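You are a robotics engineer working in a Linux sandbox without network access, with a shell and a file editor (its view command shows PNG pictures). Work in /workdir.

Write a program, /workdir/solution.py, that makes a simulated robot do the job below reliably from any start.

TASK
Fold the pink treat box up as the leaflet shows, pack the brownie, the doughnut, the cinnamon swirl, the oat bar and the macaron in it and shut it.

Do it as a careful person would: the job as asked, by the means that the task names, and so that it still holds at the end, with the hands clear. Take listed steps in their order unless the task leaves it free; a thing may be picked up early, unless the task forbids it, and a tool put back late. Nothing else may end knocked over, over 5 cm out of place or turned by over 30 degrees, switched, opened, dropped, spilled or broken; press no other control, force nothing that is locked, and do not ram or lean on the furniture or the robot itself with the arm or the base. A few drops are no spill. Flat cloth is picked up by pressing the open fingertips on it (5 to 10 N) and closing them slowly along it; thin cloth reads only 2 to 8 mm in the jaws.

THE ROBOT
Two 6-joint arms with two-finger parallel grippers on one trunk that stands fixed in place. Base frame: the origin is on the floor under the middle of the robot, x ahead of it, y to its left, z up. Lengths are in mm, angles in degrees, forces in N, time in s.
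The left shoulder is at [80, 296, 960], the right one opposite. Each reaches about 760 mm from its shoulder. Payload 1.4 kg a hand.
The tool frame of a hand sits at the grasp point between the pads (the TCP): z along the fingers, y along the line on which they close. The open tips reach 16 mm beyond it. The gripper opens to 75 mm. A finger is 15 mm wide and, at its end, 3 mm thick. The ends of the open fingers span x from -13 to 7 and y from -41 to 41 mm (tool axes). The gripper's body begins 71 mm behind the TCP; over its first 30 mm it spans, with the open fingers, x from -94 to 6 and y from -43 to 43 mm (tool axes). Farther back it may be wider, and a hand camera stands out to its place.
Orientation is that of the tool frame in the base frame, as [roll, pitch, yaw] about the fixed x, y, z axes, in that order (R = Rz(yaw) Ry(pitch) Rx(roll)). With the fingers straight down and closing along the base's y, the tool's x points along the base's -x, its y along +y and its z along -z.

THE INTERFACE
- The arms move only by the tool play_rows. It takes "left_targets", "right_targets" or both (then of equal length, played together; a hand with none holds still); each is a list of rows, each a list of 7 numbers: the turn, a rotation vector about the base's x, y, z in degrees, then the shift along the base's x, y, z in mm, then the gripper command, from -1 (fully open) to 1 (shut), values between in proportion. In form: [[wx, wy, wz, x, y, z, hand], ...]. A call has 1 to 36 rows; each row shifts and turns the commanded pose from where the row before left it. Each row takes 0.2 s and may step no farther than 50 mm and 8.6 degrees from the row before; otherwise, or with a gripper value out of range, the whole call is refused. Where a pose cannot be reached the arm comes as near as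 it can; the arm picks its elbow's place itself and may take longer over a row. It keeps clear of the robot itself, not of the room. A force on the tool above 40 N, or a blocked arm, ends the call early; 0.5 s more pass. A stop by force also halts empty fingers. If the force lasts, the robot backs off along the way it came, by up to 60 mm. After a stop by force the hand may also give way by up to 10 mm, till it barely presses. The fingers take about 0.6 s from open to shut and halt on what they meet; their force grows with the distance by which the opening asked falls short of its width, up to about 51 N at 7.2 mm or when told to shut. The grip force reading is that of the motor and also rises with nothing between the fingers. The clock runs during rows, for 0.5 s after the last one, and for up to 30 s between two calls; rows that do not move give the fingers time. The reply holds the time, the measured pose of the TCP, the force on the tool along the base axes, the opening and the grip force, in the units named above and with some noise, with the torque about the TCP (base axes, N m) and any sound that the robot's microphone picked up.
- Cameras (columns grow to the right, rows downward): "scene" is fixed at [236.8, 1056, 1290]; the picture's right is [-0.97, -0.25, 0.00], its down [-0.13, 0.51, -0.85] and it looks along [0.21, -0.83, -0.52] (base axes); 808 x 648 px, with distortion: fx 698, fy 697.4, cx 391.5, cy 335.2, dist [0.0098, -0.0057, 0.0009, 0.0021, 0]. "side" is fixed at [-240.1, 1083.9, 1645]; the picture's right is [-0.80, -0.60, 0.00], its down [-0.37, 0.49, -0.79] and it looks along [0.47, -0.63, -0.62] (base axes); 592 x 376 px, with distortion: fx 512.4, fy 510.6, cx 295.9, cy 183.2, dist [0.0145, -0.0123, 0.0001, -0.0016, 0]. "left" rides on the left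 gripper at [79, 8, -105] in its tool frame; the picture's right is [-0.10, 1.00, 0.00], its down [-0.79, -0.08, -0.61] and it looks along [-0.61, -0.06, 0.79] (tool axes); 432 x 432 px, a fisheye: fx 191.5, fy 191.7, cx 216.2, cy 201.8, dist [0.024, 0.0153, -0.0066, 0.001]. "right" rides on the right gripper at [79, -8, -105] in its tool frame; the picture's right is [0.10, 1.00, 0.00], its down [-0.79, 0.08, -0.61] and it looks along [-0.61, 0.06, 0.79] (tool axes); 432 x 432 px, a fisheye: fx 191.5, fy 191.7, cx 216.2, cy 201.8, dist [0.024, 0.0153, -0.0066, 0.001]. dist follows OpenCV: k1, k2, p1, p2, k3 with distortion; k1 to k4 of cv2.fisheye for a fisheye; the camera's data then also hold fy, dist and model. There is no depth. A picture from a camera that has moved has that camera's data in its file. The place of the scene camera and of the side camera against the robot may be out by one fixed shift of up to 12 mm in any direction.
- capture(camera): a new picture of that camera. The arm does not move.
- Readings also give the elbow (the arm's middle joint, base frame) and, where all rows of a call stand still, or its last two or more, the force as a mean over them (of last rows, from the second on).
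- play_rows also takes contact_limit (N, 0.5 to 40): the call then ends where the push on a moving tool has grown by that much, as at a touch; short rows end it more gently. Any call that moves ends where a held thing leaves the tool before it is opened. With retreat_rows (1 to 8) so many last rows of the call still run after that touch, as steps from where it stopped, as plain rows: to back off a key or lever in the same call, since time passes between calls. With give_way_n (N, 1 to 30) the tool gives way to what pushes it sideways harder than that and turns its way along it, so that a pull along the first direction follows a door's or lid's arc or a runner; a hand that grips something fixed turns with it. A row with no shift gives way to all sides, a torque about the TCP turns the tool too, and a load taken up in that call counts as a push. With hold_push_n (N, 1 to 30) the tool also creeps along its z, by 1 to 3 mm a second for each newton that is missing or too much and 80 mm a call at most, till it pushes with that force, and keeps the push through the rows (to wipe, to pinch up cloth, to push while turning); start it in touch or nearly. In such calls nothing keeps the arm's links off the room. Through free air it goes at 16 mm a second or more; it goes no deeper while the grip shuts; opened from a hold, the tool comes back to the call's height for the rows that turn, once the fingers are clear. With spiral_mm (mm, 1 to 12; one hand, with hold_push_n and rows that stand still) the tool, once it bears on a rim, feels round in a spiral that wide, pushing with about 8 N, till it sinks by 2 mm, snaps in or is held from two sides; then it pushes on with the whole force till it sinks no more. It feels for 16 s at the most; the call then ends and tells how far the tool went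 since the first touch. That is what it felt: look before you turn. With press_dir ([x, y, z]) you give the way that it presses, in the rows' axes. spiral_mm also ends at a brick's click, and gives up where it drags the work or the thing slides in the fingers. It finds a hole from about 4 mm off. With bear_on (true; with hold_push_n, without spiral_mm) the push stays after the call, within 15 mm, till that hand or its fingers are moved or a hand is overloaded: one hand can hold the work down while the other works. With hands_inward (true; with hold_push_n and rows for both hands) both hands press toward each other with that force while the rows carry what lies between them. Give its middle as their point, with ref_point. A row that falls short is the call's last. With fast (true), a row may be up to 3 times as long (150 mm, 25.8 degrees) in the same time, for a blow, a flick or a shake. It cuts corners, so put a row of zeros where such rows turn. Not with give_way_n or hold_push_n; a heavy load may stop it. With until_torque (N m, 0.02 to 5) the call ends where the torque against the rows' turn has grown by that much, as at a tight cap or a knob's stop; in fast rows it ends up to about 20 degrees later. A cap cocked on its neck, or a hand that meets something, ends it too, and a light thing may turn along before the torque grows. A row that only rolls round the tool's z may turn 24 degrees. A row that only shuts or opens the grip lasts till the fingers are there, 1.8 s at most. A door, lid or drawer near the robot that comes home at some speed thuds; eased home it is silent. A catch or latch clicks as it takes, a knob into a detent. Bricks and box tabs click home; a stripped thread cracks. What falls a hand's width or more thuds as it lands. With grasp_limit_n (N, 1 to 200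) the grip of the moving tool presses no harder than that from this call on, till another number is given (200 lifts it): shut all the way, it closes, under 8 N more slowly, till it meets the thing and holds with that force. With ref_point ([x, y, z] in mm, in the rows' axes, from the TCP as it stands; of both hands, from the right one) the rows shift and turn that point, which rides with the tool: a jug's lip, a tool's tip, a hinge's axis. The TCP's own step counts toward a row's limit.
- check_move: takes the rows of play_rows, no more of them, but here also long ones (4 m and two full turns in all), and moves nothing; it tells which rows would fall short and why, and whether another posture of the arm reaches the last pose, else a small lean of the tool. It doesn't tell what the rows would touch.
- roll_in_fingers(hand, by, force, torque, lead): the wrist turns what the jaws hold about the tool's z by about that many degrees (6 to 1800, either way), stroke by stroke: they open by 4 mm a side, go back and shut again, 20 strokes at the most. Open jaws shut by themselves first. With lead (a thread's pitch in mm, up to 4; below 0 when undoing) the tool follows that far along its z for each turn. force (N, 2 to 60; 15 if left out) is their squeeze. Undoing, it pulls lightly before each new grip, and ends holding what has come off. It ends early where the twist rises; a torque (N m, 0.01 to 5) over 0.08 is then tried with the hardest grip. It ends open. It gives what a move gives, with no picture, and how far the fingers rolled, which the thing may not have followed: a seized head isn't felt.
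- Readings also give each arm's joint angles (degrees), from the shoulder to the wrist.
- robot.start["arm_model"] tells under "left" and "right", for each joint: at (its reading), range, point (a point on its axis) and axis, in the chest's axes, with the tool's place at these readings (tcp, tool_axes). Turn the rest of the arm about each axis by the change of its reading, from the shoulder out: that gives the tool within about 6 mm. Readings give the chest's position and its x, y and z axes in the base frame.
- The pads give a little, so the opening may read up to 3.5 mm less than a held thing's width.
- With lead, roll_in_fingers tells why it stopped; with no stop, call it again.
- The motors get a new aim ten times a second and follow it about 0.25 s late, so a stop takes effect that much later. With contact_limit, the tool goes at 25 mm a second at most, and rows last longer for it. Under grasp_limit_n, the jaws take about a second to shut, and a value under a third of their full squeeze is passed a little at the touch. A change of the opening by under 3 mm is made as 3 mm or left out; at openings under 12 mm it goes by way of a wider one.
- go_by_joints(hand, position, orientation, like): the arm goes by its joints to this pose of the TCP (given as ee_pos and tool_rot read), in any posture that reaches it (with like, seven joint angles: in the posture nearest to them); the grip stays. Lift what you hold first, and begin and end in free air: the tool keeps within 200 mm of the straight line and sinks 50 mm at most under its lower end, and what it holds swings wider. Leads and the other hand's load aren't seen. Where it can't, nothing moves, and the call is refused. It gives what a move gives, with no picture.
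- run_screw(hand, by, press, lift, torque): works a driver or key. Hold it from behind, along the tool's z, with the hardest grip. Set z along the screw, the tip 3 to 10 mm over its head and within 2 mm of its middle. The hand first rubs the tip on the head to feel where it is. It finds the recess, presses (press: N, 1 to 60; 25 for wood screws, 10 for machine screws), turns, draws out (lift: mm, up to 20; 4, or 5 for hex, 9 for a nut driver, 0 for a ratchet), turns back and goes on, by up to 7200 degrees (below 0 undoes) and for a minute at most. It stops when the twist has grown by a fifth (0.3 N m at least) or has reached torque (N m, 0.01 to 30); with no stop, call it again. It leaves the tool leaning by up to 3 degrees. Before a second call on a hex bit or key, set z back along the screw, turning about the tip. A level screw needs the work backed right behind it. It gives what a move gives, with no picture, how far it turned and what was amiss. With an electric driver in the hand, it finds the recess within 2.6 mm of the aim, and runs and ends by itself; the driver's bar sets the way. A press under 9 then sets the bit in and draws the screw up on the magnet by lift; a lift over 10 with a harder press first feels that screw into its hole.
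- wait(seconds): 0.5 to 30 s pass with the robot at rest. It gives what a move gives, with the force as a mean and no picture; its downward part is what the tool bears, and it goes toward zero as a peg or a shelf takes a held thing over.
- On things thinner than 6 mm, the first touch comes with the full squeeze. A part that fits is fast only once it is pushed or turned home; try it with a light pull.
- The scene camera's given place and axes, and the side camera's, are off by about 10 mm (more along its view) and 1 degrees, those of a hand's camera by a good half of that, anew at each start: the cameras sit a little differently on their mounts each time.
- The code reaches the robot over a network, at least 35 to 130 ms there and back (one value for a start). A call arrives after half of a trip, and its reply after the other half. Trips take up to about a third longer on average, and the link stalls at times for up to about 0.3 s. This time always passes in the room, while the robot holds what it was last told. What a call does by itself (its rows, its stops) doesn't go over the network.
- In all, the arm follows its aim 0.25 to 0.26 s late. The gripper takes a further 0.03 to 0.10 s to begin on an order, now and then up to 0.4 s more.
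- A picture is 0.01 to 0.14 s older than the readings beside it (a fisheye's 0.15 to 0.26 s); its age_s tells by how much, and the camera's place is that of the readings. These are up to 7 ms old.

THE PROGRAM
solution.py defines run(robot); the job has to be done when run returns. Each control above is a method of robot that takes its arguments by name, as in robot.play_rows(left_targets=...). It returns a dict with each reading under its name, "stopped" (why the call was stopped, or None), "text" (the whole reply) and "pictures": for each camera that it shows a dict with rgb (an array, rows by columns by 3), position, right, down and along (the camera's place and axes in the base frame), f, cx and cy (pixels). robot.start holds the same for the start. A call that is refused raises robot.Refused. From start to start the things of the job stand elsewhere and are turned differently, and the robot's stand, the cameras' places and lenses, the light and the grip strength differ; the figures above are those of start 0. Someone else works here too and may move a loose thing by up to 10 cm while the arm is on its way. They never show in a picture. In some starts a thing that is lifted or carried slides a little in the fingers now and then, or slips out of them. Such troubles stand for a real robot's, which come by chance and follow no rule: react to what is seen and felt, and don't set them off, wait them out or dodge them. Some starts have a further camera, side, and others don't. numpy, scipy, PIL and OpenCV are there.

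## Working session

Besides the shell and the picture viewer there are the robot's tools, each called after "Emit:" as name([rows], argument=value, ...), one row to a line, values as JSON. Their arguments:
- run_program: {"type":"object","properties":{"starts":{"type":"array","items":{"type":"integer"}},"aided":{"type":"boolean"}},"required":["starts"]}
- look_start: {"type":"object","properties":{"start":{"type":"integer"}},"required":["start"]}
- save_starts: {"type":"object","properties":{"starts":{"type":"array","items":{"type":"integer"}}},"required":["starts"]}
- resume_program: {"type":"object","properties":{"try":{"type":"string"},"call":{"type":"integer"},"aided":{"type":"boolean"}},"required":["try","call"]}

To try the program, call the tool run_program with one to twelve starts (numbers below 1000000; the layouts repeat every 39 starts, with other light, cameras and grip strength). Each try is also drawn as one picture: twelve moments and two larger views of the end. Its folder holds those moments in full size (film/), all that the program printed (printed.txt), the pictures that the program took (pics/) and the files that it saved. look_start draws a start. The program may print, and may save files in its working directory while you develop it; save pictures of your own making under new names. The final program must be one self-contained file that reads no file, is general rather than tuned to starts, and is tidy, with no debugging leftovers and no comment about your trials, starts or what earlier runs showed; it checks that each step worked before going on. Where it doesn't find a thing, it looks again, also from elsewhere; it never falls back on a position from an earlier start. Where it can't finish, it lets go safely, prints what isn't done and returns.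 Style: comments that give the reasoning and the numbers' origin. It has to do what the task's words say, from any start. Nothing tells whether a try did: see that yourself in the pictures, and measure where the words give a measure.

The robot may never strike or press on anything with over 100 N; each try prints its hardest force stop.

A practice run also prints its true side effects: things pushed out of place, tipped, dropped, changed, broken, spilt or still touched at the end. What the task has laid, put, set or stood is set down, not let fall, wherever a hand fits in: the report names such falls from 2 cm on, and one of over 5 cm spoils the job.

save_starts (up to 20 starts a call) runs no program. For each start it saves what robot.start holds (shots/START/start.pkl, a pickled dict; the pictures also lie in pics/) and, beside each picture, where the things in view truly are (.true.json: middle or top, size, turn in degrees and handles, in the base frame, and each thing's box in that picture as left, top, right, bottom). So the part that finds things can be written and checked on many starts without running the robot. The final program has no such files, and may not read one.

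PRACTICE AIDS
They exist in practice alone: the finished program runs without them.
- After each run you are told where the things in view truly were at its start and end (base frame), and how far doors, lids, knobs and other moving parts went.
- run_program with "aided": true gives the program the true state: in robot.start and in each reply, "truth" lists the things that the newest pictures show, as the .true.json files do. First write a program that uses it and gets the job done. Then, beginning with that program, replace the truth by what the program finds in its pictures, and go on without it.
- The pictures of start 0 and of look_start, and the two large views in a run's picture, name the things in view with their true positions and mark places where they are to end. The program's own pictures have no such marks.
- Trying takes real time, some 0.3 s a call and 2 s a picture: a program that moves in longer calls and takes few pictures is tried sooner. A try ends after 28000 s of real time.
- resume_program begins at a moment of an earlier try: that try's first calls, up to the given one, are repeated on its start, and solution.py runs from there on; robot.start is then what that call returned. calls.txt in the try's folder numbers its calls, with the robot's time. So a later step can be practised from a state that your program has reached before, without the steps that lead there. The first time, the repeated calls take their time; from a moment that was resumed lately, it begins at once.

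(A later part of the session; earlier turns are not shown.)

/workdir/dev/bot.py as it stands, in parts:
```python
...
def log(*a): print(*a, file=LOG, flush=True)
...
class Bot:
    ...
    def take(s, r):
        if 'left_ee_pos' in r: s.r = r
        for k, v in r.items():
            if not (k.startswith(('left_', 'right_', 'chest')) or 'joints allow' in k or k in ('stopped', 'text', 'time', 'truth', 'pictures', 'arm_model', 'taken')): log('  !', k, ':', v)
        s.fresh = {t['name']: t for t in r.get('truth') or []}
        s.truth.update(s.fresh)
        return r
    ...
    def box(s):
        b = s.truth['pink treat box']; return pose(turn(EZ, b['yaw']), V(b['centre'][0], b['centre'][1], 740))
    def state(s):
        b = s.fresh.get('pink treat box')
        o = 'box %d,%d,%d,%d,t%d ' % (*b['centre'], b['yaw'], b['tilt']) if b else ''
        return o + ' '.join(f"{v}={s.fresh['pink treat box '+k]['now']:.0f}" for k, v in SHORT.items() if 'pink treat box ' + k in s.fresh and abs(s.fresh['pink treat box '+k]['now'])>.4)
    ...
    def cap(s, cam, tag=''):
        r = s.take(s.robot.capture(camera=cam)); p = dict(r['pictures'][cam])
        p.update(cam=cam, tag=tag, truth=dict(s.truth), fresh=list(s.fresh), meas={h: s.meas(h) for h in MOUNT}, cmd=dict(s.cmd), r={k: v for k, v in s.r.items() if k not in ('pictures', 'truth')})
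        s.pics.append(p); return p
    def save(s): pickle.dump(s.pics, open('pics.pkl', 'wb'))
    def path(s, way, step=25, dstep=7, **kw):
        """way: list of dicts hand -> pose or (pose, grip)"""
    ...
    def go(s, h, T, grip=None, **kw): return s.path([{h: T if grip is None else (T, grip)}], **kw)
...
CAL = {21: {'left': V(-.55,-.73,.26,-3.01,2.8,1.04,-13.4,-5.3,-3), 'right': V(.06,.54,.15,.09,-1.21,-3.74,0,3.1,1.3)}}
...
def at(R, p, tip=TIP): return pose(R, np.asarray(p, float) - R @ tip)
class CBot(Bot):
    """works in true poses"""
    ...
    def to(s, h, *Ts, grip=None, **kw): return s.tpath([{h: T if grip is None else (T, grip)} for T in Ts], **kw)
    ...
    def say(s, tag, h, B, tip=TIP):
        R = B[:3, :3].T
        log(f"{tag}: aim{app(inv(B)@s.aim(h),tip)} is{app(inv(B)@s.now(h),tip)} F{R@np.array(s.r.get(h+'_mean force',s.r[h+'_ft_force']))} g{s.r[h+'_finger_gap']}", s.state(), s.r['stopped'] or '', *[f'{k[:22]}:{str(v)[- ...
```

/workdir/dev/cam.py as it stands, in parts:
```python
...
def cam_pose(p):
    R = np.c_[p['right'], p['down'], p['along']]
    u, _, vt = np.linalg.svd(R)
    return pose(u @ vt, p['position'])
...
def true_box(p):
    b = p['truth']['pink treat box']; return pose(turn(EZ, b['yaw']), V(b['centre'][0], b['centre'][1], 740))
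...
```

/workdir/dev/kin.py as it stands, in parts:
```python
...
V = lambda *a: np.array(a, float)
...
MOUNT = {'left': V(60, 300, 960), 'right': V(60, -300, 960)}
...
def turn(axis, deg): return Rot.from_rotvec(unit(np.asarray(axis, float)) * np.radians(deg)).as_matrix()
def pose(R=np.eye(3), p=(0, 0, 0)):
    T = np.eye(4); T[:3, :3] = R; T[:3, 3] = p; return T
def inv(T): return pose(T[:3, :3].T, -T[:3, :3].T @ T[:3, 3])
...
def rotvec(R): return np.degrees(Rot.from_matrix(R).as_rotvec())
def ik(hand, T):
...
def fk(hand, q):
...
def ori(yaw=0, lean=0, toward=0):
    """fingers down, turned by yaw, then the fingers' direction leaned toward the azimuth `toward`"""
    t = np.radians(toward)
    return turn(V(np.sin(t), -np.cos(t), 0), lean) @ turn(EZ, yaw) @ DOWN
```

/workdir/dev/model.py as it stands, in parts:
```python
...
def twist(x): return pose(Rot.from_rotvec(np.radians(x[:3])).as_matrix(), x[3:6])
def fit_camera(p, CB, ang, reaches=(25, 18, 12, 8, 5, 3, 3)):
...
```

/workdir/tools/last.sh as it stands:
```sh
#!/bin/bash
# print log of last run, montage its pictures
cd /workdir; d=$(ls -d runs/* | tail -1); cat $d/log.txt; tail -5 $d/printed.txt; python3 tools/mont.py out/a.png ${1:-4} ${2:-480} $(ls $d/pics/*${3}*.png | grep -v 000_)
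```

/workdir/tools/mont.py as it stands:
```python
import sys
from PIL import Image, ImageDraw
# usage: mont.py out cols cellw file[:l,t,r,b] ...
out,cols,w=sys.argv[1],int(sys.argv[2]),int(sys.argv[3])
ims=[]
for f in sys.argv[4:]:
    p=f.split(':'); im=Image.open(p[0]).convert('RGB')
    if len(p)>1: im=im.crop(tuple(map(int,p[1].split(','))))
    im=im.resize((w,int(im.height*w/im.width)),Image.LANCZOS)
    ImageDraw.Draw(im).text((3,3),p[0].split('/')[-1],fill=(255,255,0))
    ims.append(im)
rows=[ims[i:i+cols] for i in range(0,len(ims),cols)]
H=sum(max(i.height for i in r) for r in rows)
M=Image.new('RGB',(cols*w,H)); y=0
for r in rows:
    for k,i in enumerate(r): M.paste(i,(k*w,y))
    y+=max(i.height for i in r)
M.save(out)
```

View /workdir/out/t0.png

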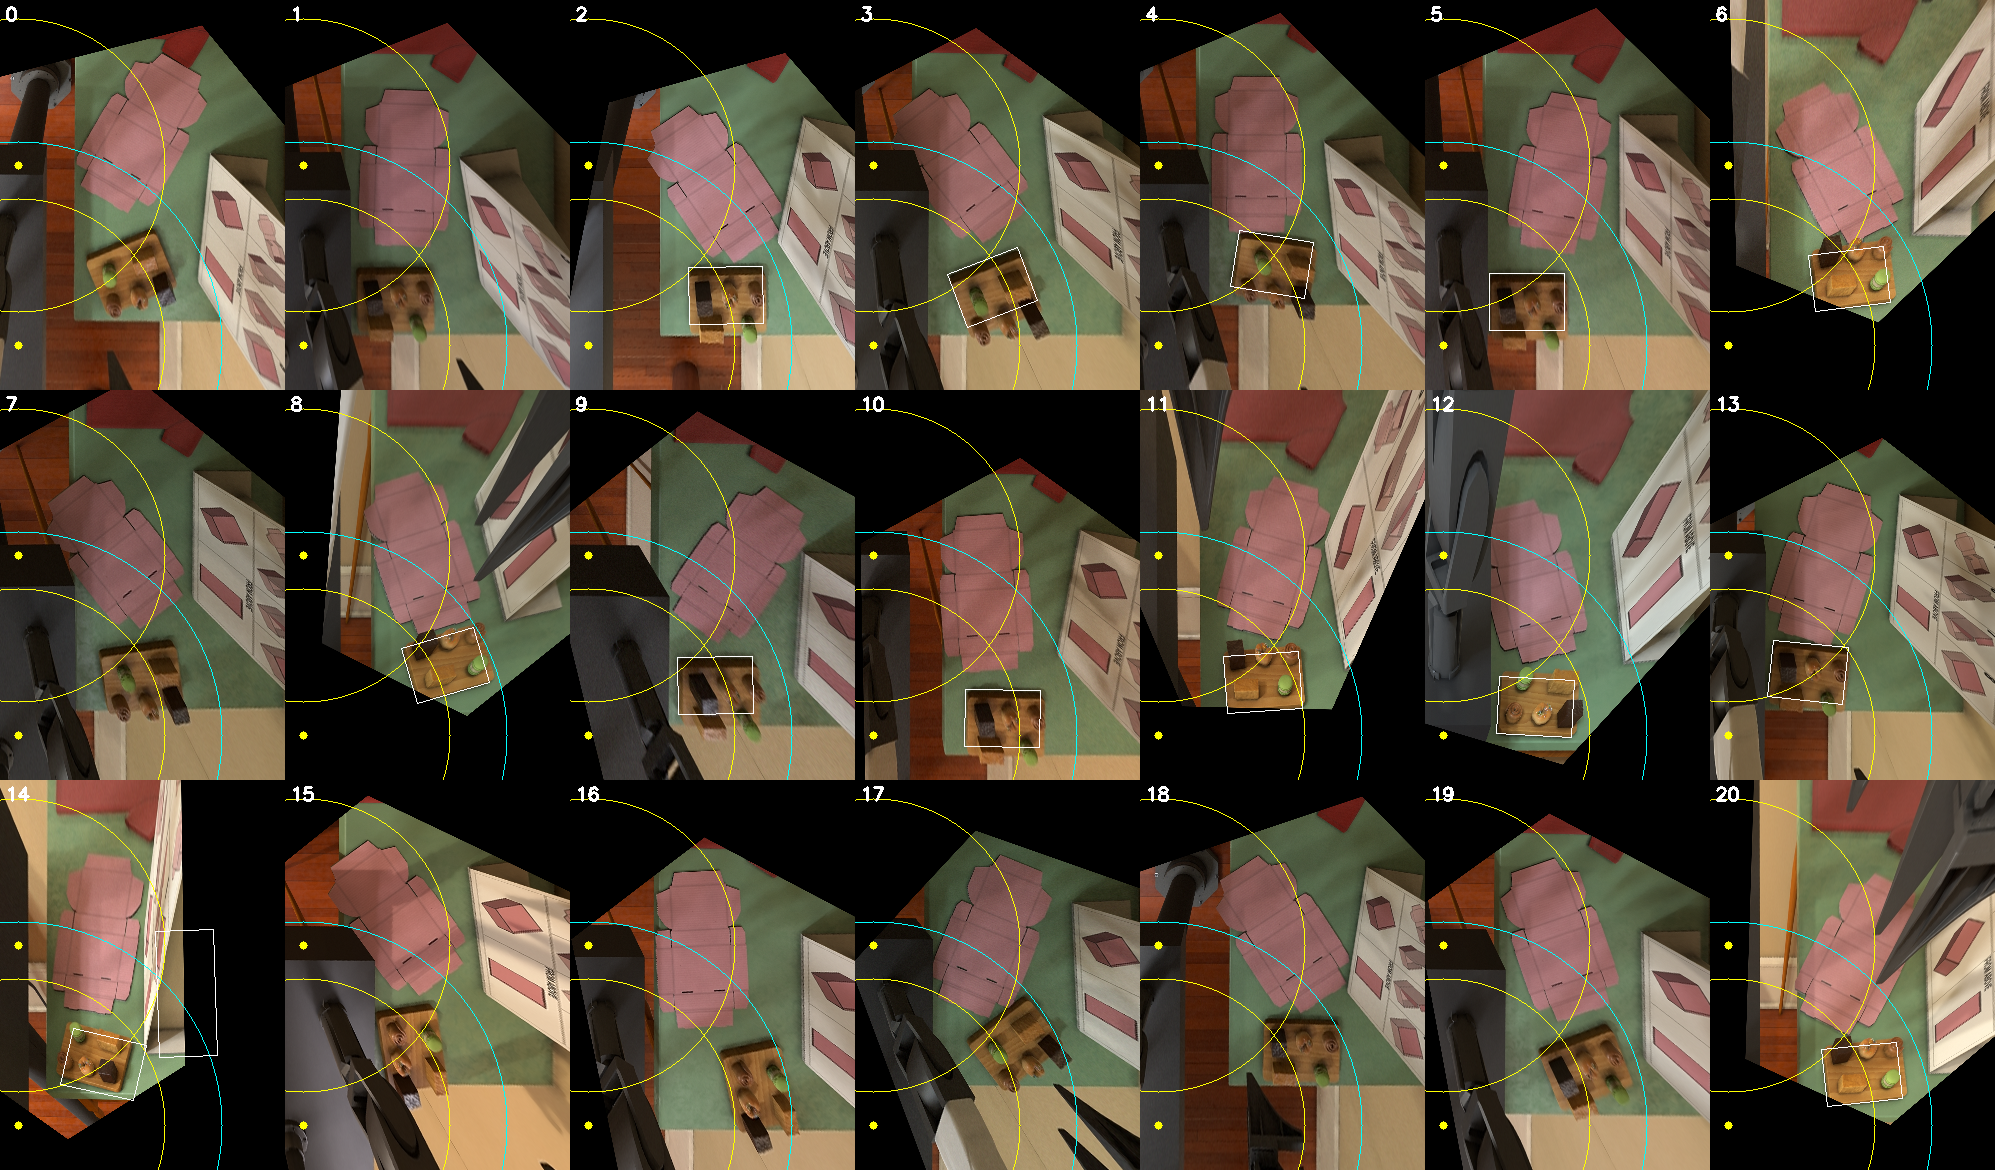

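View /workdir/out/t1.png

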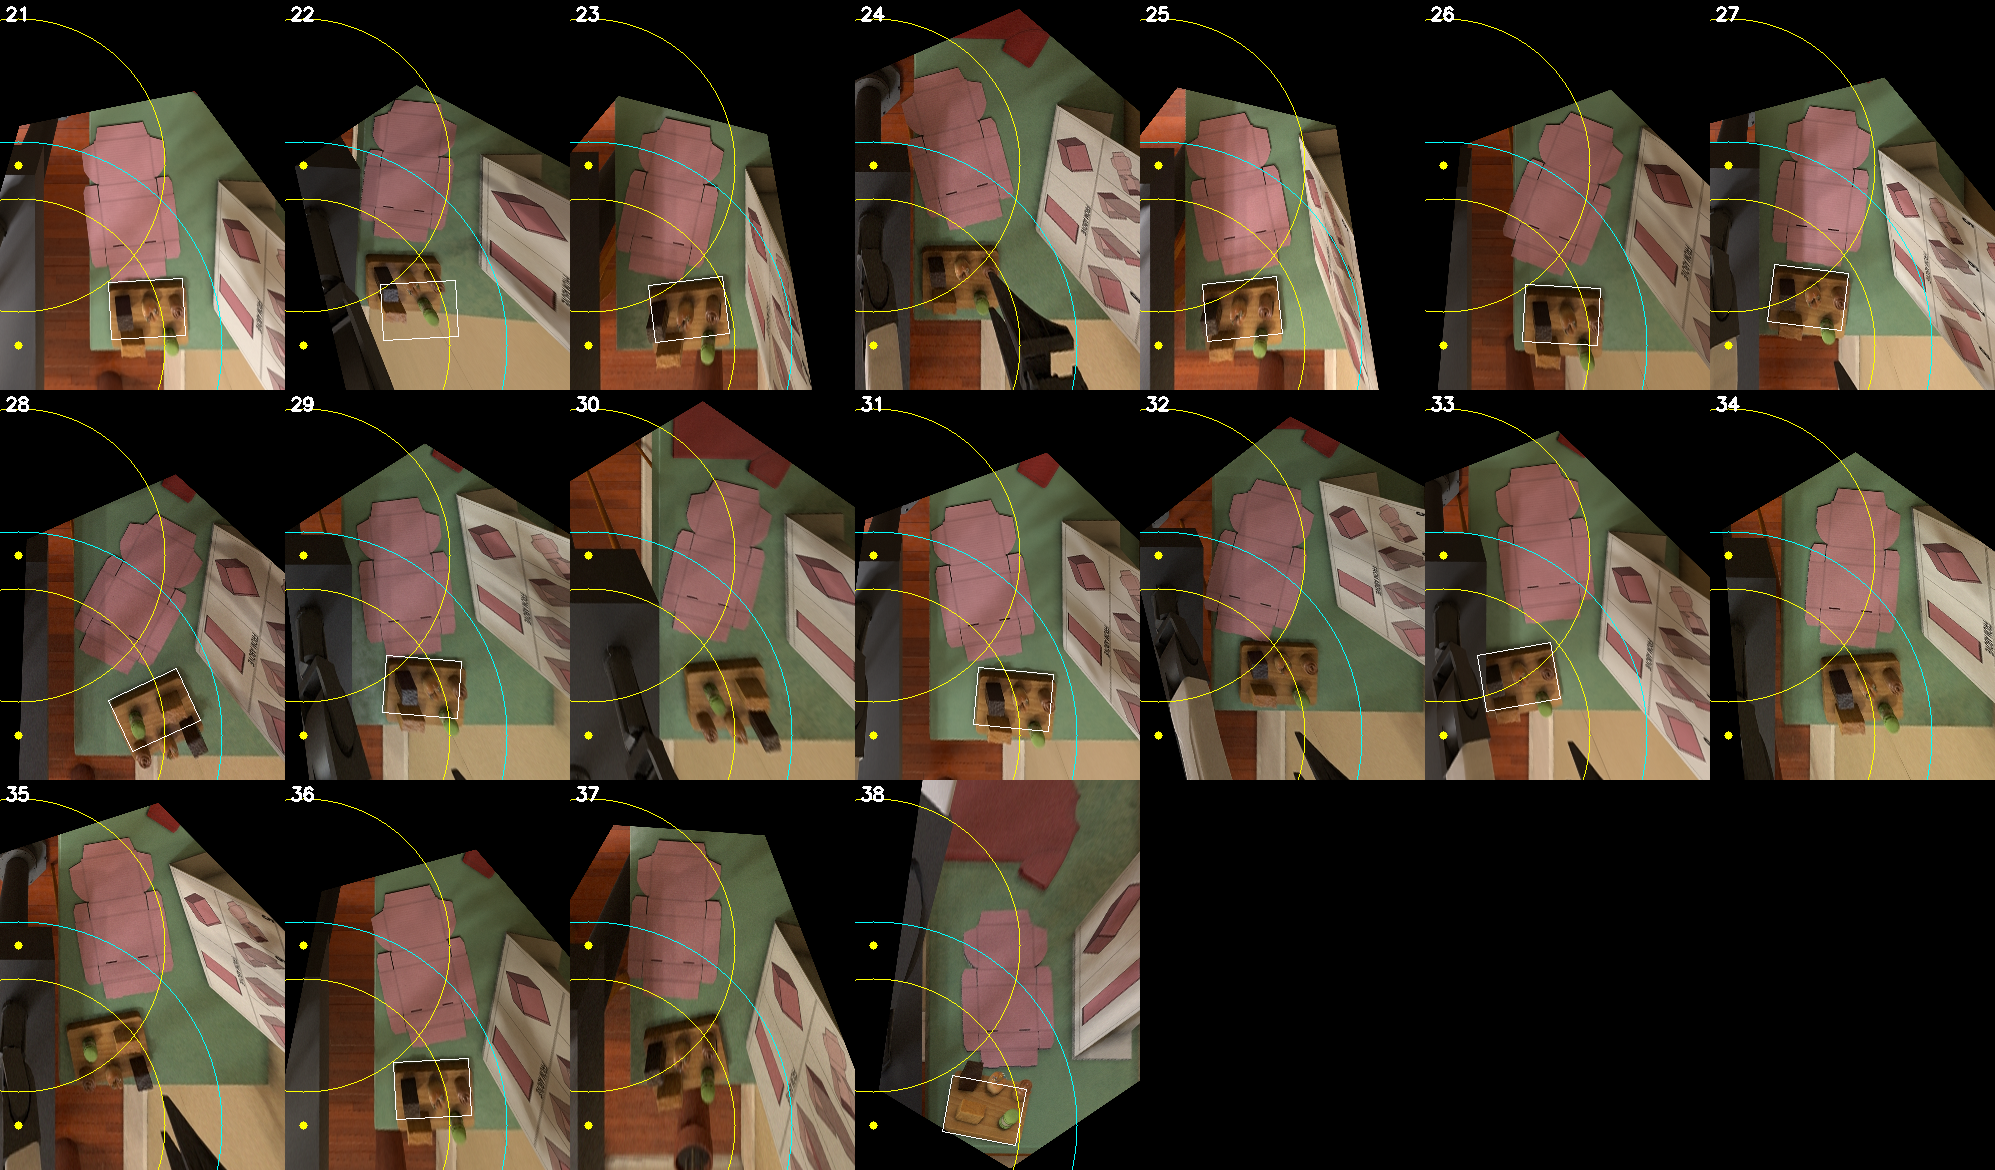

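```bash
cd /workdir
cat > dev/calib.py <<'E'
from model import *
from bot import *
from scipy.optimize import least_squares
def solve_cal(h, pics):
    D=[]
    for p in pics:
        B=true_box(p); CB,m=fit_camera(p,inv(cam_pose(p))@B,{})
        D.append((ik(h,p['meas'][h])[0],B@inv(CB),inv(p['meas'][h])@cam_pose(p)))
    def res(x):
        o=[]
        for q,C,M in D:
            Cp=pose(p=x[6:9])@fk(h,q+x[:6])[0]@pose(p=x[9:12])@M@twist(np.r_[x[12:15],0,0,0])
            o+=[*(rotvec(C[:3,:3]@Cp[:3,:3].T)/.3),*(C[:3,3]-Cp[:3,3])]
        return np.r_[o,x/V(1,1,1,3,3,3,8,8,8,5,5,5,.5,.5,.5)]
    r=least_squares(res,np.zeros(15),loss='soft_l1')
    return r.x, r.fun[:-15].reshape(-1,6), np.sqrt(np.diag(np.linalg.inv(r.jac.T@r.jac)))
E
cat > solution.py <<'E'
import sys; sys.path.insert(0,'/workdir/dev')
from calib import *
def run(robot):
    b=Bot(robot); B=b.box()
    for yaw,lean,tw,p in [(0,0,0,(-20,30,150)),(80,0,0,(0,-40,110)),(80,30,0,(40,40,80)),(0,30,90,(0,120,80)),(0,30,-90,(0,-50,80)),(-80,25,180,(-20,60,90)),(-90,25,0,(60,80,80)),(-90,0,0,(0,20,50))]:
        T=B@at(ori(yaw,lean,tw),p); log(ik('left',T)); b.go('left',T,step=40); b.take(robot.wait(seconds=.5)); b.cap('left')
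    b.go('left',at(ori(0),(330,420,950)),step=40)
    for yaw,lean,tw,p in [(50,0,0,(-40,-200,150)),(110,0,0,(0,-200,110)),(60,25,60,(0,-120,110)),(100,25,0,(30,-170,90)),(10,25,130,(-110,-120,90)),(60,10,60,(-70,-130,60))]:
        T=B@at(ori(yaw,lean,tw),p); log(ik('right',T)); b.go('right',T,step=40); b.take(robot.wait(seconds=.5)); b.cap('right')
    b.save(); np.set_printoptions(precision=2)
    for h in MOUNT:
        x,e,s=solve_cal(h,[p for p in b.pics if p['cam']==h]); log(h,x.round(2).tolist()); log(e); log(s)
E
```

```text
(no output)
```

Emit:
run_program(starts=[1], aided=true)

```text
start 1: the program ran to its end; ended at 55 s after 43 calls; force stops 0; side effects: none; picture: runs/012_start1/film.png
truly, at the start (base frame, mm): pink treat box middle [395.0, 230.0, 741.0], turned -2.0 degrees; brownie middle [275.0, -77.0, 766.0], turned -86.0 degrees; pink treat box inside top [395.0, 232.0, 743.0], turned -2.0 degrees; doughnut middle [359.0, -76.0, 763.0], turned -90.0 degrees; cinnamon swirl middle [445.0, -76.0, 763.0], turned -50.0 degrees; oat bar middle [299.0, -180.0, 763.0], turned -3.0 degrees; macaron middle [419.0, -179.0, 764.0], turned -90.0 degrees; pink treat box front wall middle [391.0, 124.0, 741.0], turned to -0.0 degrees (shut 90.0, open 0.0); pink treat box wall top middle [390.0, 95.0, 741.0], turned to -0.0 degrees (shut 90.0, open 0.0); pink treat box left front ear middle [268.0, 130.0, 741.0], turned to -0.0 degrees (shut 90.0, open 0.0); pink treat box left side middle [272.0, 235.0, 741.0], turned to 0.0 degrees (shut 90.0, open 0.0); pink treat box inner wall middle [389.0, 65.0, 741.0], turned to -0.0 degrees (shut 90.0, open 0.0); pink treat box right front ear middle [514.0, 120.0, 741.0], turned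 to -0.0 degrees (shut 90.0, open 0.0); pink treat box right side middle [518.0, 225.0, 741.0], turned to 0.0 degrees (shut 90.0, open 0.0); pink treat box back wall middle [400.0, 336.0, 741.0], turned to -0.0 degrees (shut 90.0, open 0.0); pink treat box left back ear middle [277.0, 340.0, 741.0], turned to 0.0 degrees (shut 90.0, open 0.0)
truly, at the end (base frame, mm): pink treat box middle [395.0, 230.0, 741.0], turned -2.0 degrees; brownie middle [275.0, -77.0, 766.0], turned -86.0 degrees; pink treat box inside top [395.0, 232.0, 743.0], turned -2.0 degrees; doughnut middle [359.0, -76.0, 763.0], turned -90.0 degrees; cinnamon swirl middle [445.0, -76.0, 763.0], turned -50.0 degrees; oat bar middle [299.0, -180.0, 763.0], turned -3.0 degrees; macaron middle [419.0, -179.0, 764.0], turned -90.0 degrees; pink treat box left front ear middle [268.0, 130.0, 741.0], turned to -0.0 degrees (shut 90.0, open 0.0); pink treat box wall top middle [390.0, 95.0, 741.0], turned to -0.0 degrees (shut 90.0, open 0.0); pink treat box front wall middle [391.0, 124.0, 741.0], turned to -0.0 degrees (shut 90.0, open 0.0); pink treat box inner wall middle [389.0, 65.0, 741.0], turned to -0.0 degrees (shut 90.0, open 0.0); pink treat box left side middle [272.0, 235.0, 741.0], turned to 0.0 degrees (shut 90.0, open 0.0); pink treat box right front ear middle [514.0, 120.0, 741.0], turned to -0.0 degrees (shut 90.0, open 0.0); pink treat box left lid wing middle [292.0, 444.0, 741.0], turned to 0.0 degrees (shut 90.0, open 0.0); pink treat box lid middle [404.0, 436.0, 741.0], turned to 0.0 degrees (shut 90.0, open 0.0); pink treat box left back ear middle [277.0, 340.0, 741.0], turned to 0.0 degrees (shut 90.0, open 0.0)
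truly, parts that move: pink treat box front wall turns from 90 (shut) to 0 (open) degrees: -0 at the start, -0 to -0 on the way, -0 at the end; pink treat box wall top turns from 90 (shut) to 0 (open) degrees: -0 at the start, -0 to -0 on the way, -0 at the end; pink treat box left front ear turns from 90 (shut) to 0 (open) degrees: -0 at the start, -0 to -0 on the way, -0 at the end; pink treat box left side turns from 90 (shut) to 0 (open) degrees: 0 at the start, 0 to 0 on the way, 0 at the end; pink treat box inner wall turns from 90 (shut) to 0 (open) degrees: -0 at the start, -0 to -0 on the way, -0 at the end; pink treat box right front ear turns from 90 (shut) to 0 (open) degrees: -0 at the start, -0 to -0 on the way, -0 at the end; pink treat box right side turns from 90 (shut) to 0 (open) degrees: 0 at the start, 0 to 0 on the way, 0 at the end; pink treat box back wall turns from 90 (shut) to 0 (open) degrees: -0 at the start, -0 to -0 on the way, -0 at the end
```

```bash
cd /workdir && tools/last.sh 5 300
```

```text
(array([-6.5, 21.6, 95.7, 62.7,  0. , -4.5]), np.float64(25.327239082427326))
(array([-11.1,  21.6, 105.3,  53.1,   0. , -89.1]), np.float64(28.949611777199763))
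(array([  2.9,  11.6, 135.4,   3.1,  -2.4, -75.8]), np.float64(39.61675744614516))
(array([ -6.4,  34. , 100. ,  48.6,  29.9,  -5.1]), np.float64(39.44726033622895))
(array([ -4.6,  32.9, 101.8,  43.8, -30. ,  -3. ]), np.float64(44.21090531540635))
(array([-7.9, 43.1, 82.5, 79.3, -2.5, 74.6]), np.float64(8.683034431803591))
(array([ -6. ,  16.6, 126.8,  11.7,   1.7,  86.4]), np.float64(31.60621582284986))
(array([-15.7,  27.7, 111.9,  40.4,   0. ,  76.3]), np.float64(41.70898762194878))
(array([48.9, 53.7, 43.2, 83.1,  0. ,  0.9]), np.float64(4.928513150351179))
(array([ 49.8,  54.5,  50.8,  74.7,   0. , -58.2]), np.float64(13.343869068941984))
(array([50.6, 46.1, 67.2, 41.8,  3.1, -6.7]), np.float64(27.587829924844698))
(array([ 55.7,  51.9,  65.5,  48.7, -20.9, -44.9]), np.float64(25.824232513946356))
(array([49.3, 51.3, 67.6, 56. , 24.5, 42.4]), np.float64(27.909960540060695))
(array([57.1, 53.6, 63.1, 53.3,  0.2, -0.9]), np.float64(23.557758975363754))
left [-0.26, -0.25, 0.41, -0.11, 1.04, -0.95, -0.53, -0.1, 0.51, 5.07, -1.57, -4.12, 0.1, -0.09, -0.05]
[[-0.56 -0.48 -0.14 -1.45  1.25 -0.14]
 [ 0.22 -0.27  0.24  0.48  0.44  0.02]
 [ 0.12  0.72 -0.13 -0.07 -0.84  0.03]
 [-0.99 -0.46  0.51 -0.3   0.05 -0.42]
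 [ 0.9   0.91 -0.69  1.43 -0.4   0.58]
 [-0.17 -1.14  0.57  0.29  0.22 -1.04]
 [ 0.32  1.24 -0.51 -0.3  -1.13  0.09]
 [ 0.46 -0.14 -0.27 -0.07  0.34  0.78]]
[0.27 0.46 0.62 0.54 0.12 0.56 1.94 1.64 2.78 0.51 1.21 1.1  0.13 0.32 0.4 ]
right [0.9, -0.57, 0.94, -0.1, -1.55, 2.3, 4.01, -1.81, 4.27, 8.63, -5.97, 6.35, -0.63, -0.01, 0.16]
[[ 0.33 -0.13  0.29  0.24  1.11  0.2 ]
 [-0.76 -2.89 -1.4  -2.8   1.    2.68]
 [-0.75  0.01 -0.04 -0.04 -2.    0.27]
 [ 1.5   1.53  0.31  1.23 -0.43 -3.43]
 [-0.53 -0.75  0.31 -0.98  0.52 -0.02]
 [ 0.71  0.96  0.2   1.05 -0.85 -0.39]]
[0.53 0.91 1.05 0.84 0.31 0.73 3.8  3.48 5.61 1.89 1.7  3.5  0.34 0.38 0.44]
```

```bash
cd /workdir && python3 - <<'E'
s=open('dev/bot.py').read()
s=s.replace("CAL = {","CAL = {1: {'left': V(-0.26, -0.25, 0.41, -0.11, 1.04, -0.95, -0.53, -0.1, 0.51, 5.07, -1.57, -4.12, 0.1, -0.09, -0.05), 'right': V(0.9, -0.57, 0.94, -0.1, -1.55, 2.3, 4.01, -1.81, 4.27, 8.63, -5.97, 6.35, -0.63, -0.01, 0.16)},\n ")
s=s.replace("g{s.r[h+'_finger_gap']}\", s.state()","g{s.r[h+'_finger_gap']}/{s.r[h+'_gripper_force']}N\", s.state()")
s+="\ndef G(mm): return float(np.clip(1 - 2 * mm / 75, -1, 1))\n"
open('dev/bot.py','w').write(s)
E
cat > solution.py <<'E'
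import sys; sys.path.insert(0,'/workdir/dev')
from calib import *
def run(robot):
    b=CBot(robot,CAL[1]); B=b.box(); L='left'
    # tool +y is blank -X for yaw 90
    pin=lambda g: V(0,g/2+1,15)
    P=lambda phi,x,z,g: B@at(ori(90,phi,0),(x,0,z),pin(g))
    b.to(L,P(-3,83,60,70),P(-3,83,8,70),grip=G(70)); b.cap('scene'); b.say('above',L,B,pin(70))
    for z in (4,1,-2,-5):
        b.to(L,P(-3,83,z,70),step=2); b.say('down',L,B,pin(70))
    b.cap('left'); b.cap('scene')
    b.to(L,P(-3,83,-5,66),grip=1,grasp_limit_n=7); b.take(robot.wait(seconds=1)); b.say('close',L,B,pin(66))
    for phi in (5,12,20,30,40,50):
        g=b.r['left_finger_gap']
        b.to(L,P(phi-4,83,-5,g),P(phi,83,-5,g),dstep=2); b.say(f'phi {phi}',L,B,pin(b.r['left_finger_gap']))
        if phi in (20,50): b.cap('left'); b.cap('scene')
    b.to(L,P(50,83,-2,75),grip=-1); b.take(robot.wait(seconds=1)); b.say('open',L,B,pin(75)); b.cap('left'); b.cap('scene')
    b.take(robot.wait(seconds=5)); b.say('open',L,B,pin(75))
    b.save()
E
```

```text
(no output)
```

Emit:
run_program(starts=[1], aided=true)

```text
start 1: the program ran to its end; ended at 31 s after 25 calls; force stops 0; side effects: treat box is still touched; picture: runs/013_start1/film.png
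truly, at the start (base frame, mm): pink treat box middle [395.0, 230.0, 741.0], turned -2.0 degrees; brownie middle [275.0, -77.0, 766.0], turned -86.0 degrees; pink treat box inside top [395.0, 232.0, 743.0], turned -2.0 degrees; doughnut middle [359.0, -76.0, 763.0], turned -90.0 degrees; cinnamon swirl middle [445.0, -76.0, 763.0], turned -50.0 degrees; oat bar middle [299.0, -180.0, 763.0], turned -3.0 degrees; macaron middle [419.0, -179.0, 764.0], turned -90.0 degrees; pink treat box front wall middle [391.0, 124.0, 741.0], turned to -0.0 degrees (shut 90.0, open 0.0); pink treat box wall top middle [390.0, 95.0, 741.0], turned to -0.0 degrees (shut 90.0, open 0.0); pink treat box left front ear middle [268.0, 130.0, 741.0], turned to -0.0 degrees (shut 90.0, open 0.0); pink treat box left side middle [272.0, 235.0, 741.0], turned to 0.0 degrees (shut 90.0, open 0.0); pink treat box inner wall middle [389.0, 65.0, 741.0], turned to -0.0 degrees (shut 90.0, open 0.0); pink treat box right front ear middle [514.0, 120.0, 741.0], turned to -0.0 degrees (shut 90.0, open 0.0); pink treat box right side middle [518.0, 225.0, 741.0], turned to 0.0 degrees (shut 90.0, open 0.0); pink treat box back wall middle [400.0, 336.0, 741.0], turned to -0.0 degrees (shut 90.0, open 0.0); pink treat box left back ear middle [277.0, 340.0, 741.0], turned to 0.0 degrees (shut 90.0, open 0.0)
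truly, at the end (base frame, mm): pink treat box middle [397.0, 230.0, 741.0], turned -3.0 degrees; brownie middle [275.0, -77.0, 766.0], turned -86.0 degrees; pink treat box inside top [397.0, 232.0, 743.0], turned -3.0 degrees; doughnut middle [359.0, -76.0, 763.0], turned -90.0 degrees; cinnamon swirl middle [445.0, -76.0, 763.0], turned -50.0 degrees; oat bar middle [299.0, -180.0, 763.0], turned -3.0 degrees; macaron middle [419.0, -179.0, 764.0], turned -90.0 degrees; pink treat box right side middle [520.0, 224.0, 742.0], turned to 0.5 degrees (shut 90.0, open 0.0); pink treat box right back ear middle [525.0, 329.0, 742.0], turned to 0.0 degrees (shut 90.0, open 0.0); pink treat box right front ear middle [515.0, 119.0, 742.0], turned to 0.0 degrees (shut 90.0, open 0.0); pink treat box back wall middle [402.0, 336.0, 741.0], turned to -0.0 degrees (shut 90.0, open 0.0); pink treat box front wall middle [392.0, 124.0, 742.0], turned to 0.0 degrees (shut 90.0, open 0.0); pink treat box wall top middle [391.0, 95.0, 742.0], turned to -0.0 degrees (shut 90.0, open 0.0); pink treat box inner wall middle [389.0, 65.0, 742.0], turned to -0.0 degrees (shut 90.0, open 0.0); pink treat box right lid wing middle [519.0, 434.0, 742.0], turned to 0.0 degrees (shut 90.0, open 0.0); box leaflet middle [706.0, 138.0, 873.0], turned -81.0 degrees
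truly, parts that move: pink treat box front wall turns from 90 (shut) to 0 (open) degrees: -0 at the start, -0 to -0 on the way, 0 at the end; pink treat box wall top turns from 90 (shut) to 0 (open) degrees: -0 at the start, -0 to -0 on the way, -0 at the end; pink treat box left front ear turns from 90 (shut) to 0 (open) degrees: -0 at the start, -0 to -0 on the way, -0 at the end; pink treat box left side turns from 90 (shut) to 0 (open) degrees: 0 at the start, 0 to 0 on the way, -0 at the end; pink treat box inner wall turns from 90 (shut) to 0 (open) degrees: -0 at the start, -0 to -0 on the way, -0 at the end; pink treat box right front ear turns from 90 (shut) to 0 (open) degrees: -0 at the start, -0 to -0 on the way, 0 at the end; pink treat box right side turns from 90 (shut) to 0 (open) degrees: 0 at the start, 0 to 0.5 on the way, 0.5 at the end; pink treat box back wall turns from 90 (shut) to 0 (open) degrees: -0 at the start, -0 to -0 on the way, -0 at the end
```

```bash
cd /workdir && tools/last.sh 5 380
```

```text
above: aim[83. -0.  8.] is[82.8  0.5  8.9] F[-3.7  0.2  0.2] g70.0/0.0N box 395,230,741,-2,t0  
down: aim[83. -0.  4.] is[82.7  0.7  5.8] F[-1.9 -0.2 -0.1] g70.0/0.1N box 395,230,741,-2,t0  
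down: aim[83. -0.  1.] is[83.2  0.4  4.2] F[-1.4  0.5  5.4] g69.9/0.1N box 395,230,741,-2,t0  
down: aim[83. -0. -2.] is[82.9 -0.5  3.9] F[-1.9  1.   7.5] g69.9/0.1N box 395,230,741,-2,t0  
down: aim[83. -0. -5.] is[82.6 -0.9  3.6] F[-4.7  0.9 10.7] g69.8/0.0N box 395,230,741,-2,t0  
close: aim[83.  0. -5.] is[84.9 -1.7  3.1] F[-1.4  1.9 11.2] g58.0/5.2N box 396,230,741,-2,t0  
phi 5: aim[91.3  0.  -4.3] is[92.7 -2.   2.8] F[ 1.8  2.3 13.3] g41.2/0.1N box 396,230,741,-2,t0 RS=0 
phi 12: aim[94.9  0.  -2.4] is[97.7 -2.4  3.3] F[-0.1  1.3  8.4] g16.8/0.1N box 400,229,741,-2,t0 RS=0 
phi 20: aim[90.9 -0.  -2.2] is[101.2  -2.5   3.9] F[ 0.3 -0.2  6. ] g0.0/17.5N box 403,228,741,-2,t0 RS=0 
phi 30: aim[83. -0. -5.] is[95.7 -1.8  4.2] F[2.4 0.9 1.6] g0.0/17.7N box 400,229,741,-2,t0 RS=0 
phi 40: aim[83.  0. -5.] is[92.2 -1.4  4.2] F[0.3 0.1 2.7] g0.0/17.2N box 398,230,741,-3,t0 RS=0 
phi 50: aim[83. -0. -5.] is[90.3 -1.1  4.6] F[-0.3 -0.1  3.2] g0.0/16.9N box 397,230,741,-3,t0 RS=0 
open: aim[82.9 -0.  -2. ] is[91.3 -0.8  5.9] F[ 0.4 -0.1  0.3] g74.5/0.1N box 397,230,741,-3,t0 RS=0 
open: aim[82.9 -0.  -2. ] is[91.3 -0.8  5.8] F[0.5 0.2 0.5] g74.5/0.0N box 397,230,741,-3,t0 RS=0 
```

View /workdir/out/a.png

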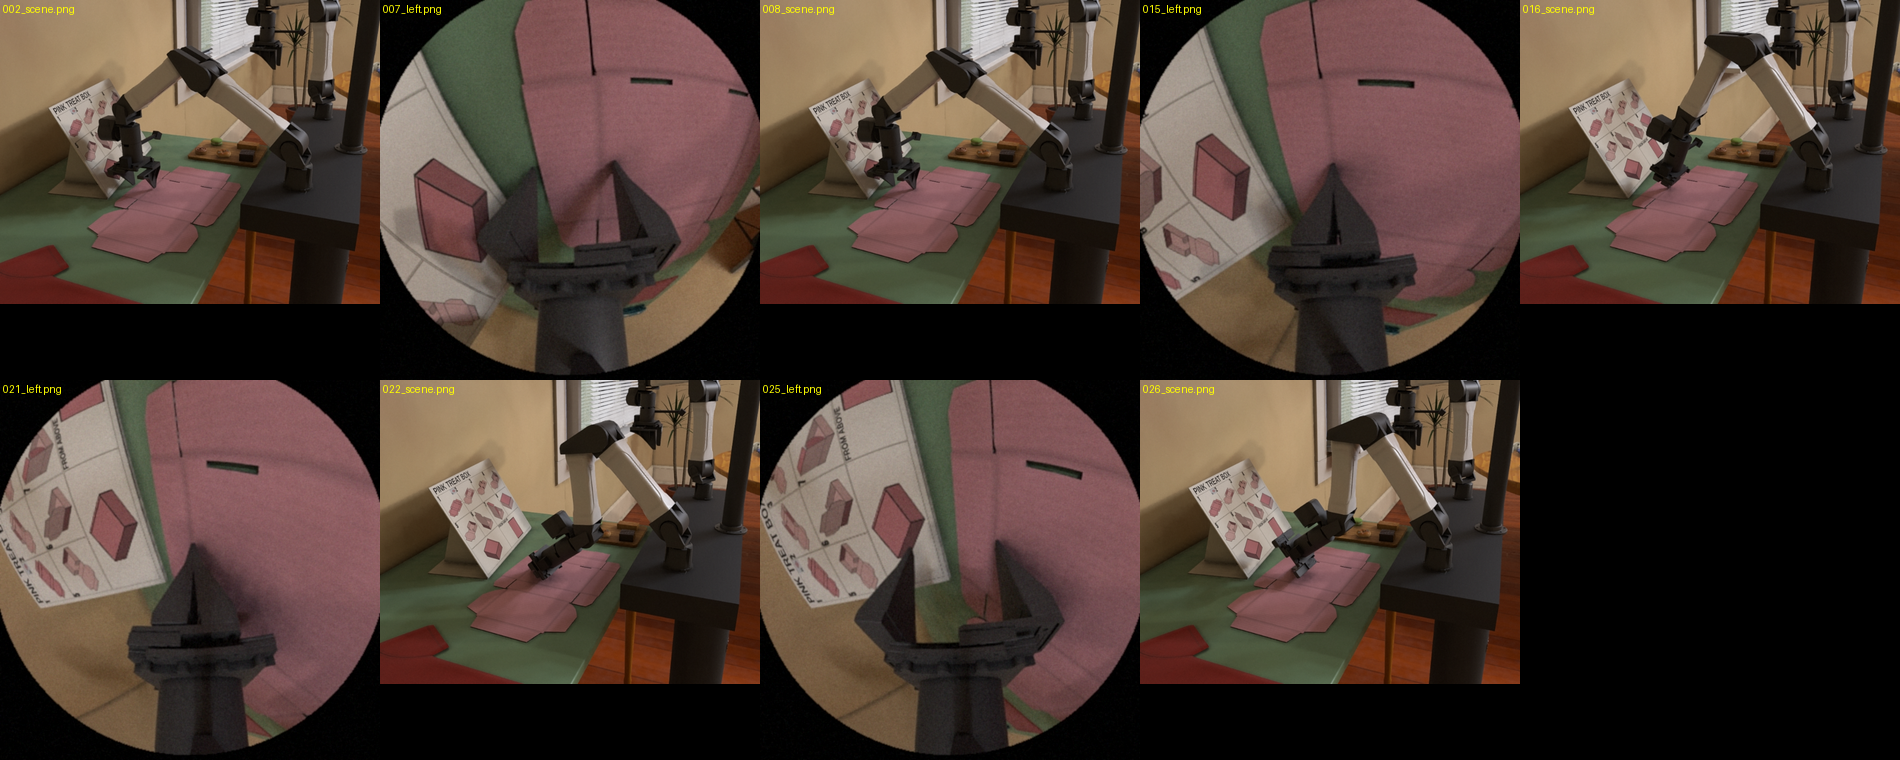

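```bash
cd /workdir && cat >> dev/calib.py <<'E'
def mount(b,p):
    h=p['cam']; x=b.off[h]
    return pose(p=x[9:12])@inv(p['meas'][h])@cam_pose(p)@twist(np.r_[x[12:15],0,0,0])
def angles(b): return {v:b.truth['pink treat box '+k]['now'] for k,v in SHORT.items() if 'pink treat box '+k in b.truth}
def seen(b,h='left'):
    """tool pose in the blank's frame, from the hand camera"""
    p=b.cap(h); M=mount(b,p)
    CB,m=fit_camera(p,inv(b.now(h)@M)@b.box(),angles(b),(8,5,3,3))
    return inv(M@CB)
def level(T,z=740): return pose(turn(EZ,np.degrees(np.arctan2(T[1,0],T[0,0]))),V(T[0,3],T[1,3],z))
E
cat > solution.py <<'E'
import sys; sys.path.insert(0,'/workdir/dev')
from calib import *
def run(robot):
    b=CBot(robot,CAL[1]); B=b.box(); L='left'
    pin=lambda g: V(0,g/2+1,15); out=lambda g: V(0,-g/2,15)
    def say(tag,see=False):
        g=b.r['left_finger_gap']; T=inv(B)@b.now(L); S=seen(b) if see else None
        log(f"{tag}: pin{app(T,pin(g))} out{app(T,out(g))} F{np.array(b.r['left_ft_force'])} M{b.r['left_ft_torque'][1]} g{g}/{b.r['left_gripper_force']}",b.state(), f'SEEN pin{app(S,pin(g))} out{app(S,out(g))}' if see else '')
    for phi0,press,sq in ((-3,8,3.2),(-5,10,5)):
        O=lambda phi,x,z: B@at(ori(90,phi,0),(x,0,z),out(70))
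        b.to(L,O(-8,156,30),grip=G(70)); B=level(b.now(L)@inv(seen(b))); 
        b.to(L,O(-8,156,0),O(-8,153,-1),step=10); say('down',1)
        b.to(L,O(-8,147,-1),step=2); say('push',1); B=level(b.now(L)@inv(seen(b)))
        b.to(L,O(phi0,150,-1),dstep=2); say('level')
        b.to(L,O(phi0,150,-press),step=2); say('press',1)
        b.to(L,O(phi0,150,-press),O(phi0,150,-press),grip=G(70-sq)); say('close',1)
        c=app(inv(B)@b.aim(L),pin(70-sq))
        for phi in (-1,1,3,6,10,15,22,30,40,50):
            b.to(L,B@at(ori(90,phi,0),c,pin(70-sq)),dstep=2); say(f'phi {phi}',phi in(3,10,30))
            if phi>9 and angles(b)['RS']<3: break
        b.to(L,b.aim(L),grip=-1); say('open'); b.by(L,V(0,0,30)); say('up')
        if angles(b)['RS']>5: break
    b.save()
E
```

```text
(no output)
```

Emit:
run_program(starts=[1], aided=true)

```text
start 1: the program ran to its end; ended at 36 s after 42 calls; force stops 0; side effects: none; picture: runs/014_start1/film.png
truly, at the start (base frame, mm): pink treat box middle [395.0, 230.0, 741.0], turned -2.0 degrees; brownie middle [275.0, -77.0, 766.0], turned -86.0 degrees; pink treat box inside top [395.0, 232.0, 743.0], turned -2.0 degrees; doughnut middle [359.0, -76.0, 763.0], turned -90.0 degrees; cinnamon swirl middle [445.0, -76.0, 763.0], turned -50.0 degrees; oat bar middle [299.0, -180.0, 763.0], turned -3.0 degrees; macaron middle [419.0, -179.0, 764.0], turned -90.0 degrees; pink treat box front wall middle [391.0, 124.0, 741.0], turned to -0.0 degrees (shut 90.0, open 0.0); pink treat box wall top middle [390.0, 95.0, 741.0], turned to -0.0 degrees (shut 90.0, open 0.0); pink treat box left front ear middle [268.0, 130.0, 741.0], turned to -0.0 degrees (shut 90.0, open 0.0); pink treat box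 left side middle [272.0, 235.0, 741.0], turned to 0.0 degrees (shut 90.0, open 0.0); pink treat box inner wall middle [389.0, 65.0, 741.0], turned to -0.0 degrees (shut 90.0, open 0.0); pink treat box right front ear middle [514.0, 120.0, 741.0], turned to -0.0 degrees (shut 90.0, open 0.0); pink treat box right side middle [518.0, 225.0, 741.0], turned to 0.0 degrees (shut 90.0, open 0.0); pink treat box back wall middle [400.0, 336.0, 741.0], turned to -0.0 degrees (shut 90.0, open 0.0); pink treat box left back ear middle [277.0, 340.0, 741.0], turned to 0.0 degrees (shut 90.0, open 0.0)
truly, at the end (base frame, mm): pink treat box middle [394.0, 230.0, 742.0], turned -2.0 degrees; brownie middle [275.0, -77.0, 766.0], turned -86.0 degrees; pink treat box inside top [394.0, 232.0, 743.0], turned -2.0 degrees; doughnut middle [359.0, -76.0, 763.0], turned -90.0 degrees; cinnamon swirl middle [445.0, -76.0, 763.0], turned -50.0 degrees; oat bar middle [299.0, -180.0, 763.0], turned -3.0 degrees; macaron middle [419.0, -179.0, 764.0], turned -90.0 degrees; pink treat box right side middle [517.0, 225.0, 742.0], turned to 0.0 degrees (shut 90.0, open 0.0); pink treat box right back ear middle [521.0, 329.0, 742.0], turned to 0.0 degrees (shut 90.0, open 0.0); pink treat box right front ear middle [512.0, 120.0, 742.0], turned to 0.0 degrees (shut 90.0, open 0.0); pink treat box back wall middle [398.0, 336.0, 742.0], turned to -0.0 degrees (shut 90.0, open 0.0); pink treat box front wall middle [389.0, 124.0, 742.0], turned to 0.0 degrees (shut 90.0, open 0.0); pink treat box wall top middle [388.0, 94.0, 742.0], turned to -0.0 degrees (shut 90.0, open 0.0); pink treat box inner wall middle [387.0, 65.0, 742.0], turned to -0.0 degrees (shut 90.0, open 0.0); pink treat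 box right lid wing middle [515.0, 434.0, 742.0], turned to 0.0 degrees (shut 90.0, open 0.0); box leaflet middle [706.0, 138.0, 873.0], turned -81.0 degrees
truly, parts that move: pink treat box front wall turns from 90 (shut) to 0 (open) degrees: -0 at the start, -0 to -0 on the way, 0 at the end; pink treat box wall top turns from 90 (shut) to 0 (open) degrees: -0 at the start, -0 to -0 on the way, -0 at the end; pink treat box left front ear turns from 90 (shut) to 0 (open) degrees: -0 at the start, -0 to -0 on the way, -0 at the end; pink treat box left side turns from 90 (shut) to 0 (open) degrees: 0 at the start, 0 to 0 on the way, 0 at the end; pink treat box inner wall turns from 90 (shut) to 0 (open) degrees: -0 at the start, -0 to -0 on the way, -0 at the end; pink treat box right front ear turns from 90 (shut) to 0 (open) degrees: -0 at the start, -0 to -0 on the way, 0 at the end; pink treat box right side turns from 90 (shut) to 0 (open) degrees: 0 at the start, 0 to 0 on the way, 0 at the end; pink treat box back wall turns from 90 (shut) to 0 (open) degrees: -0 at the start, -0 to -0 on the way, -0 at the end
```

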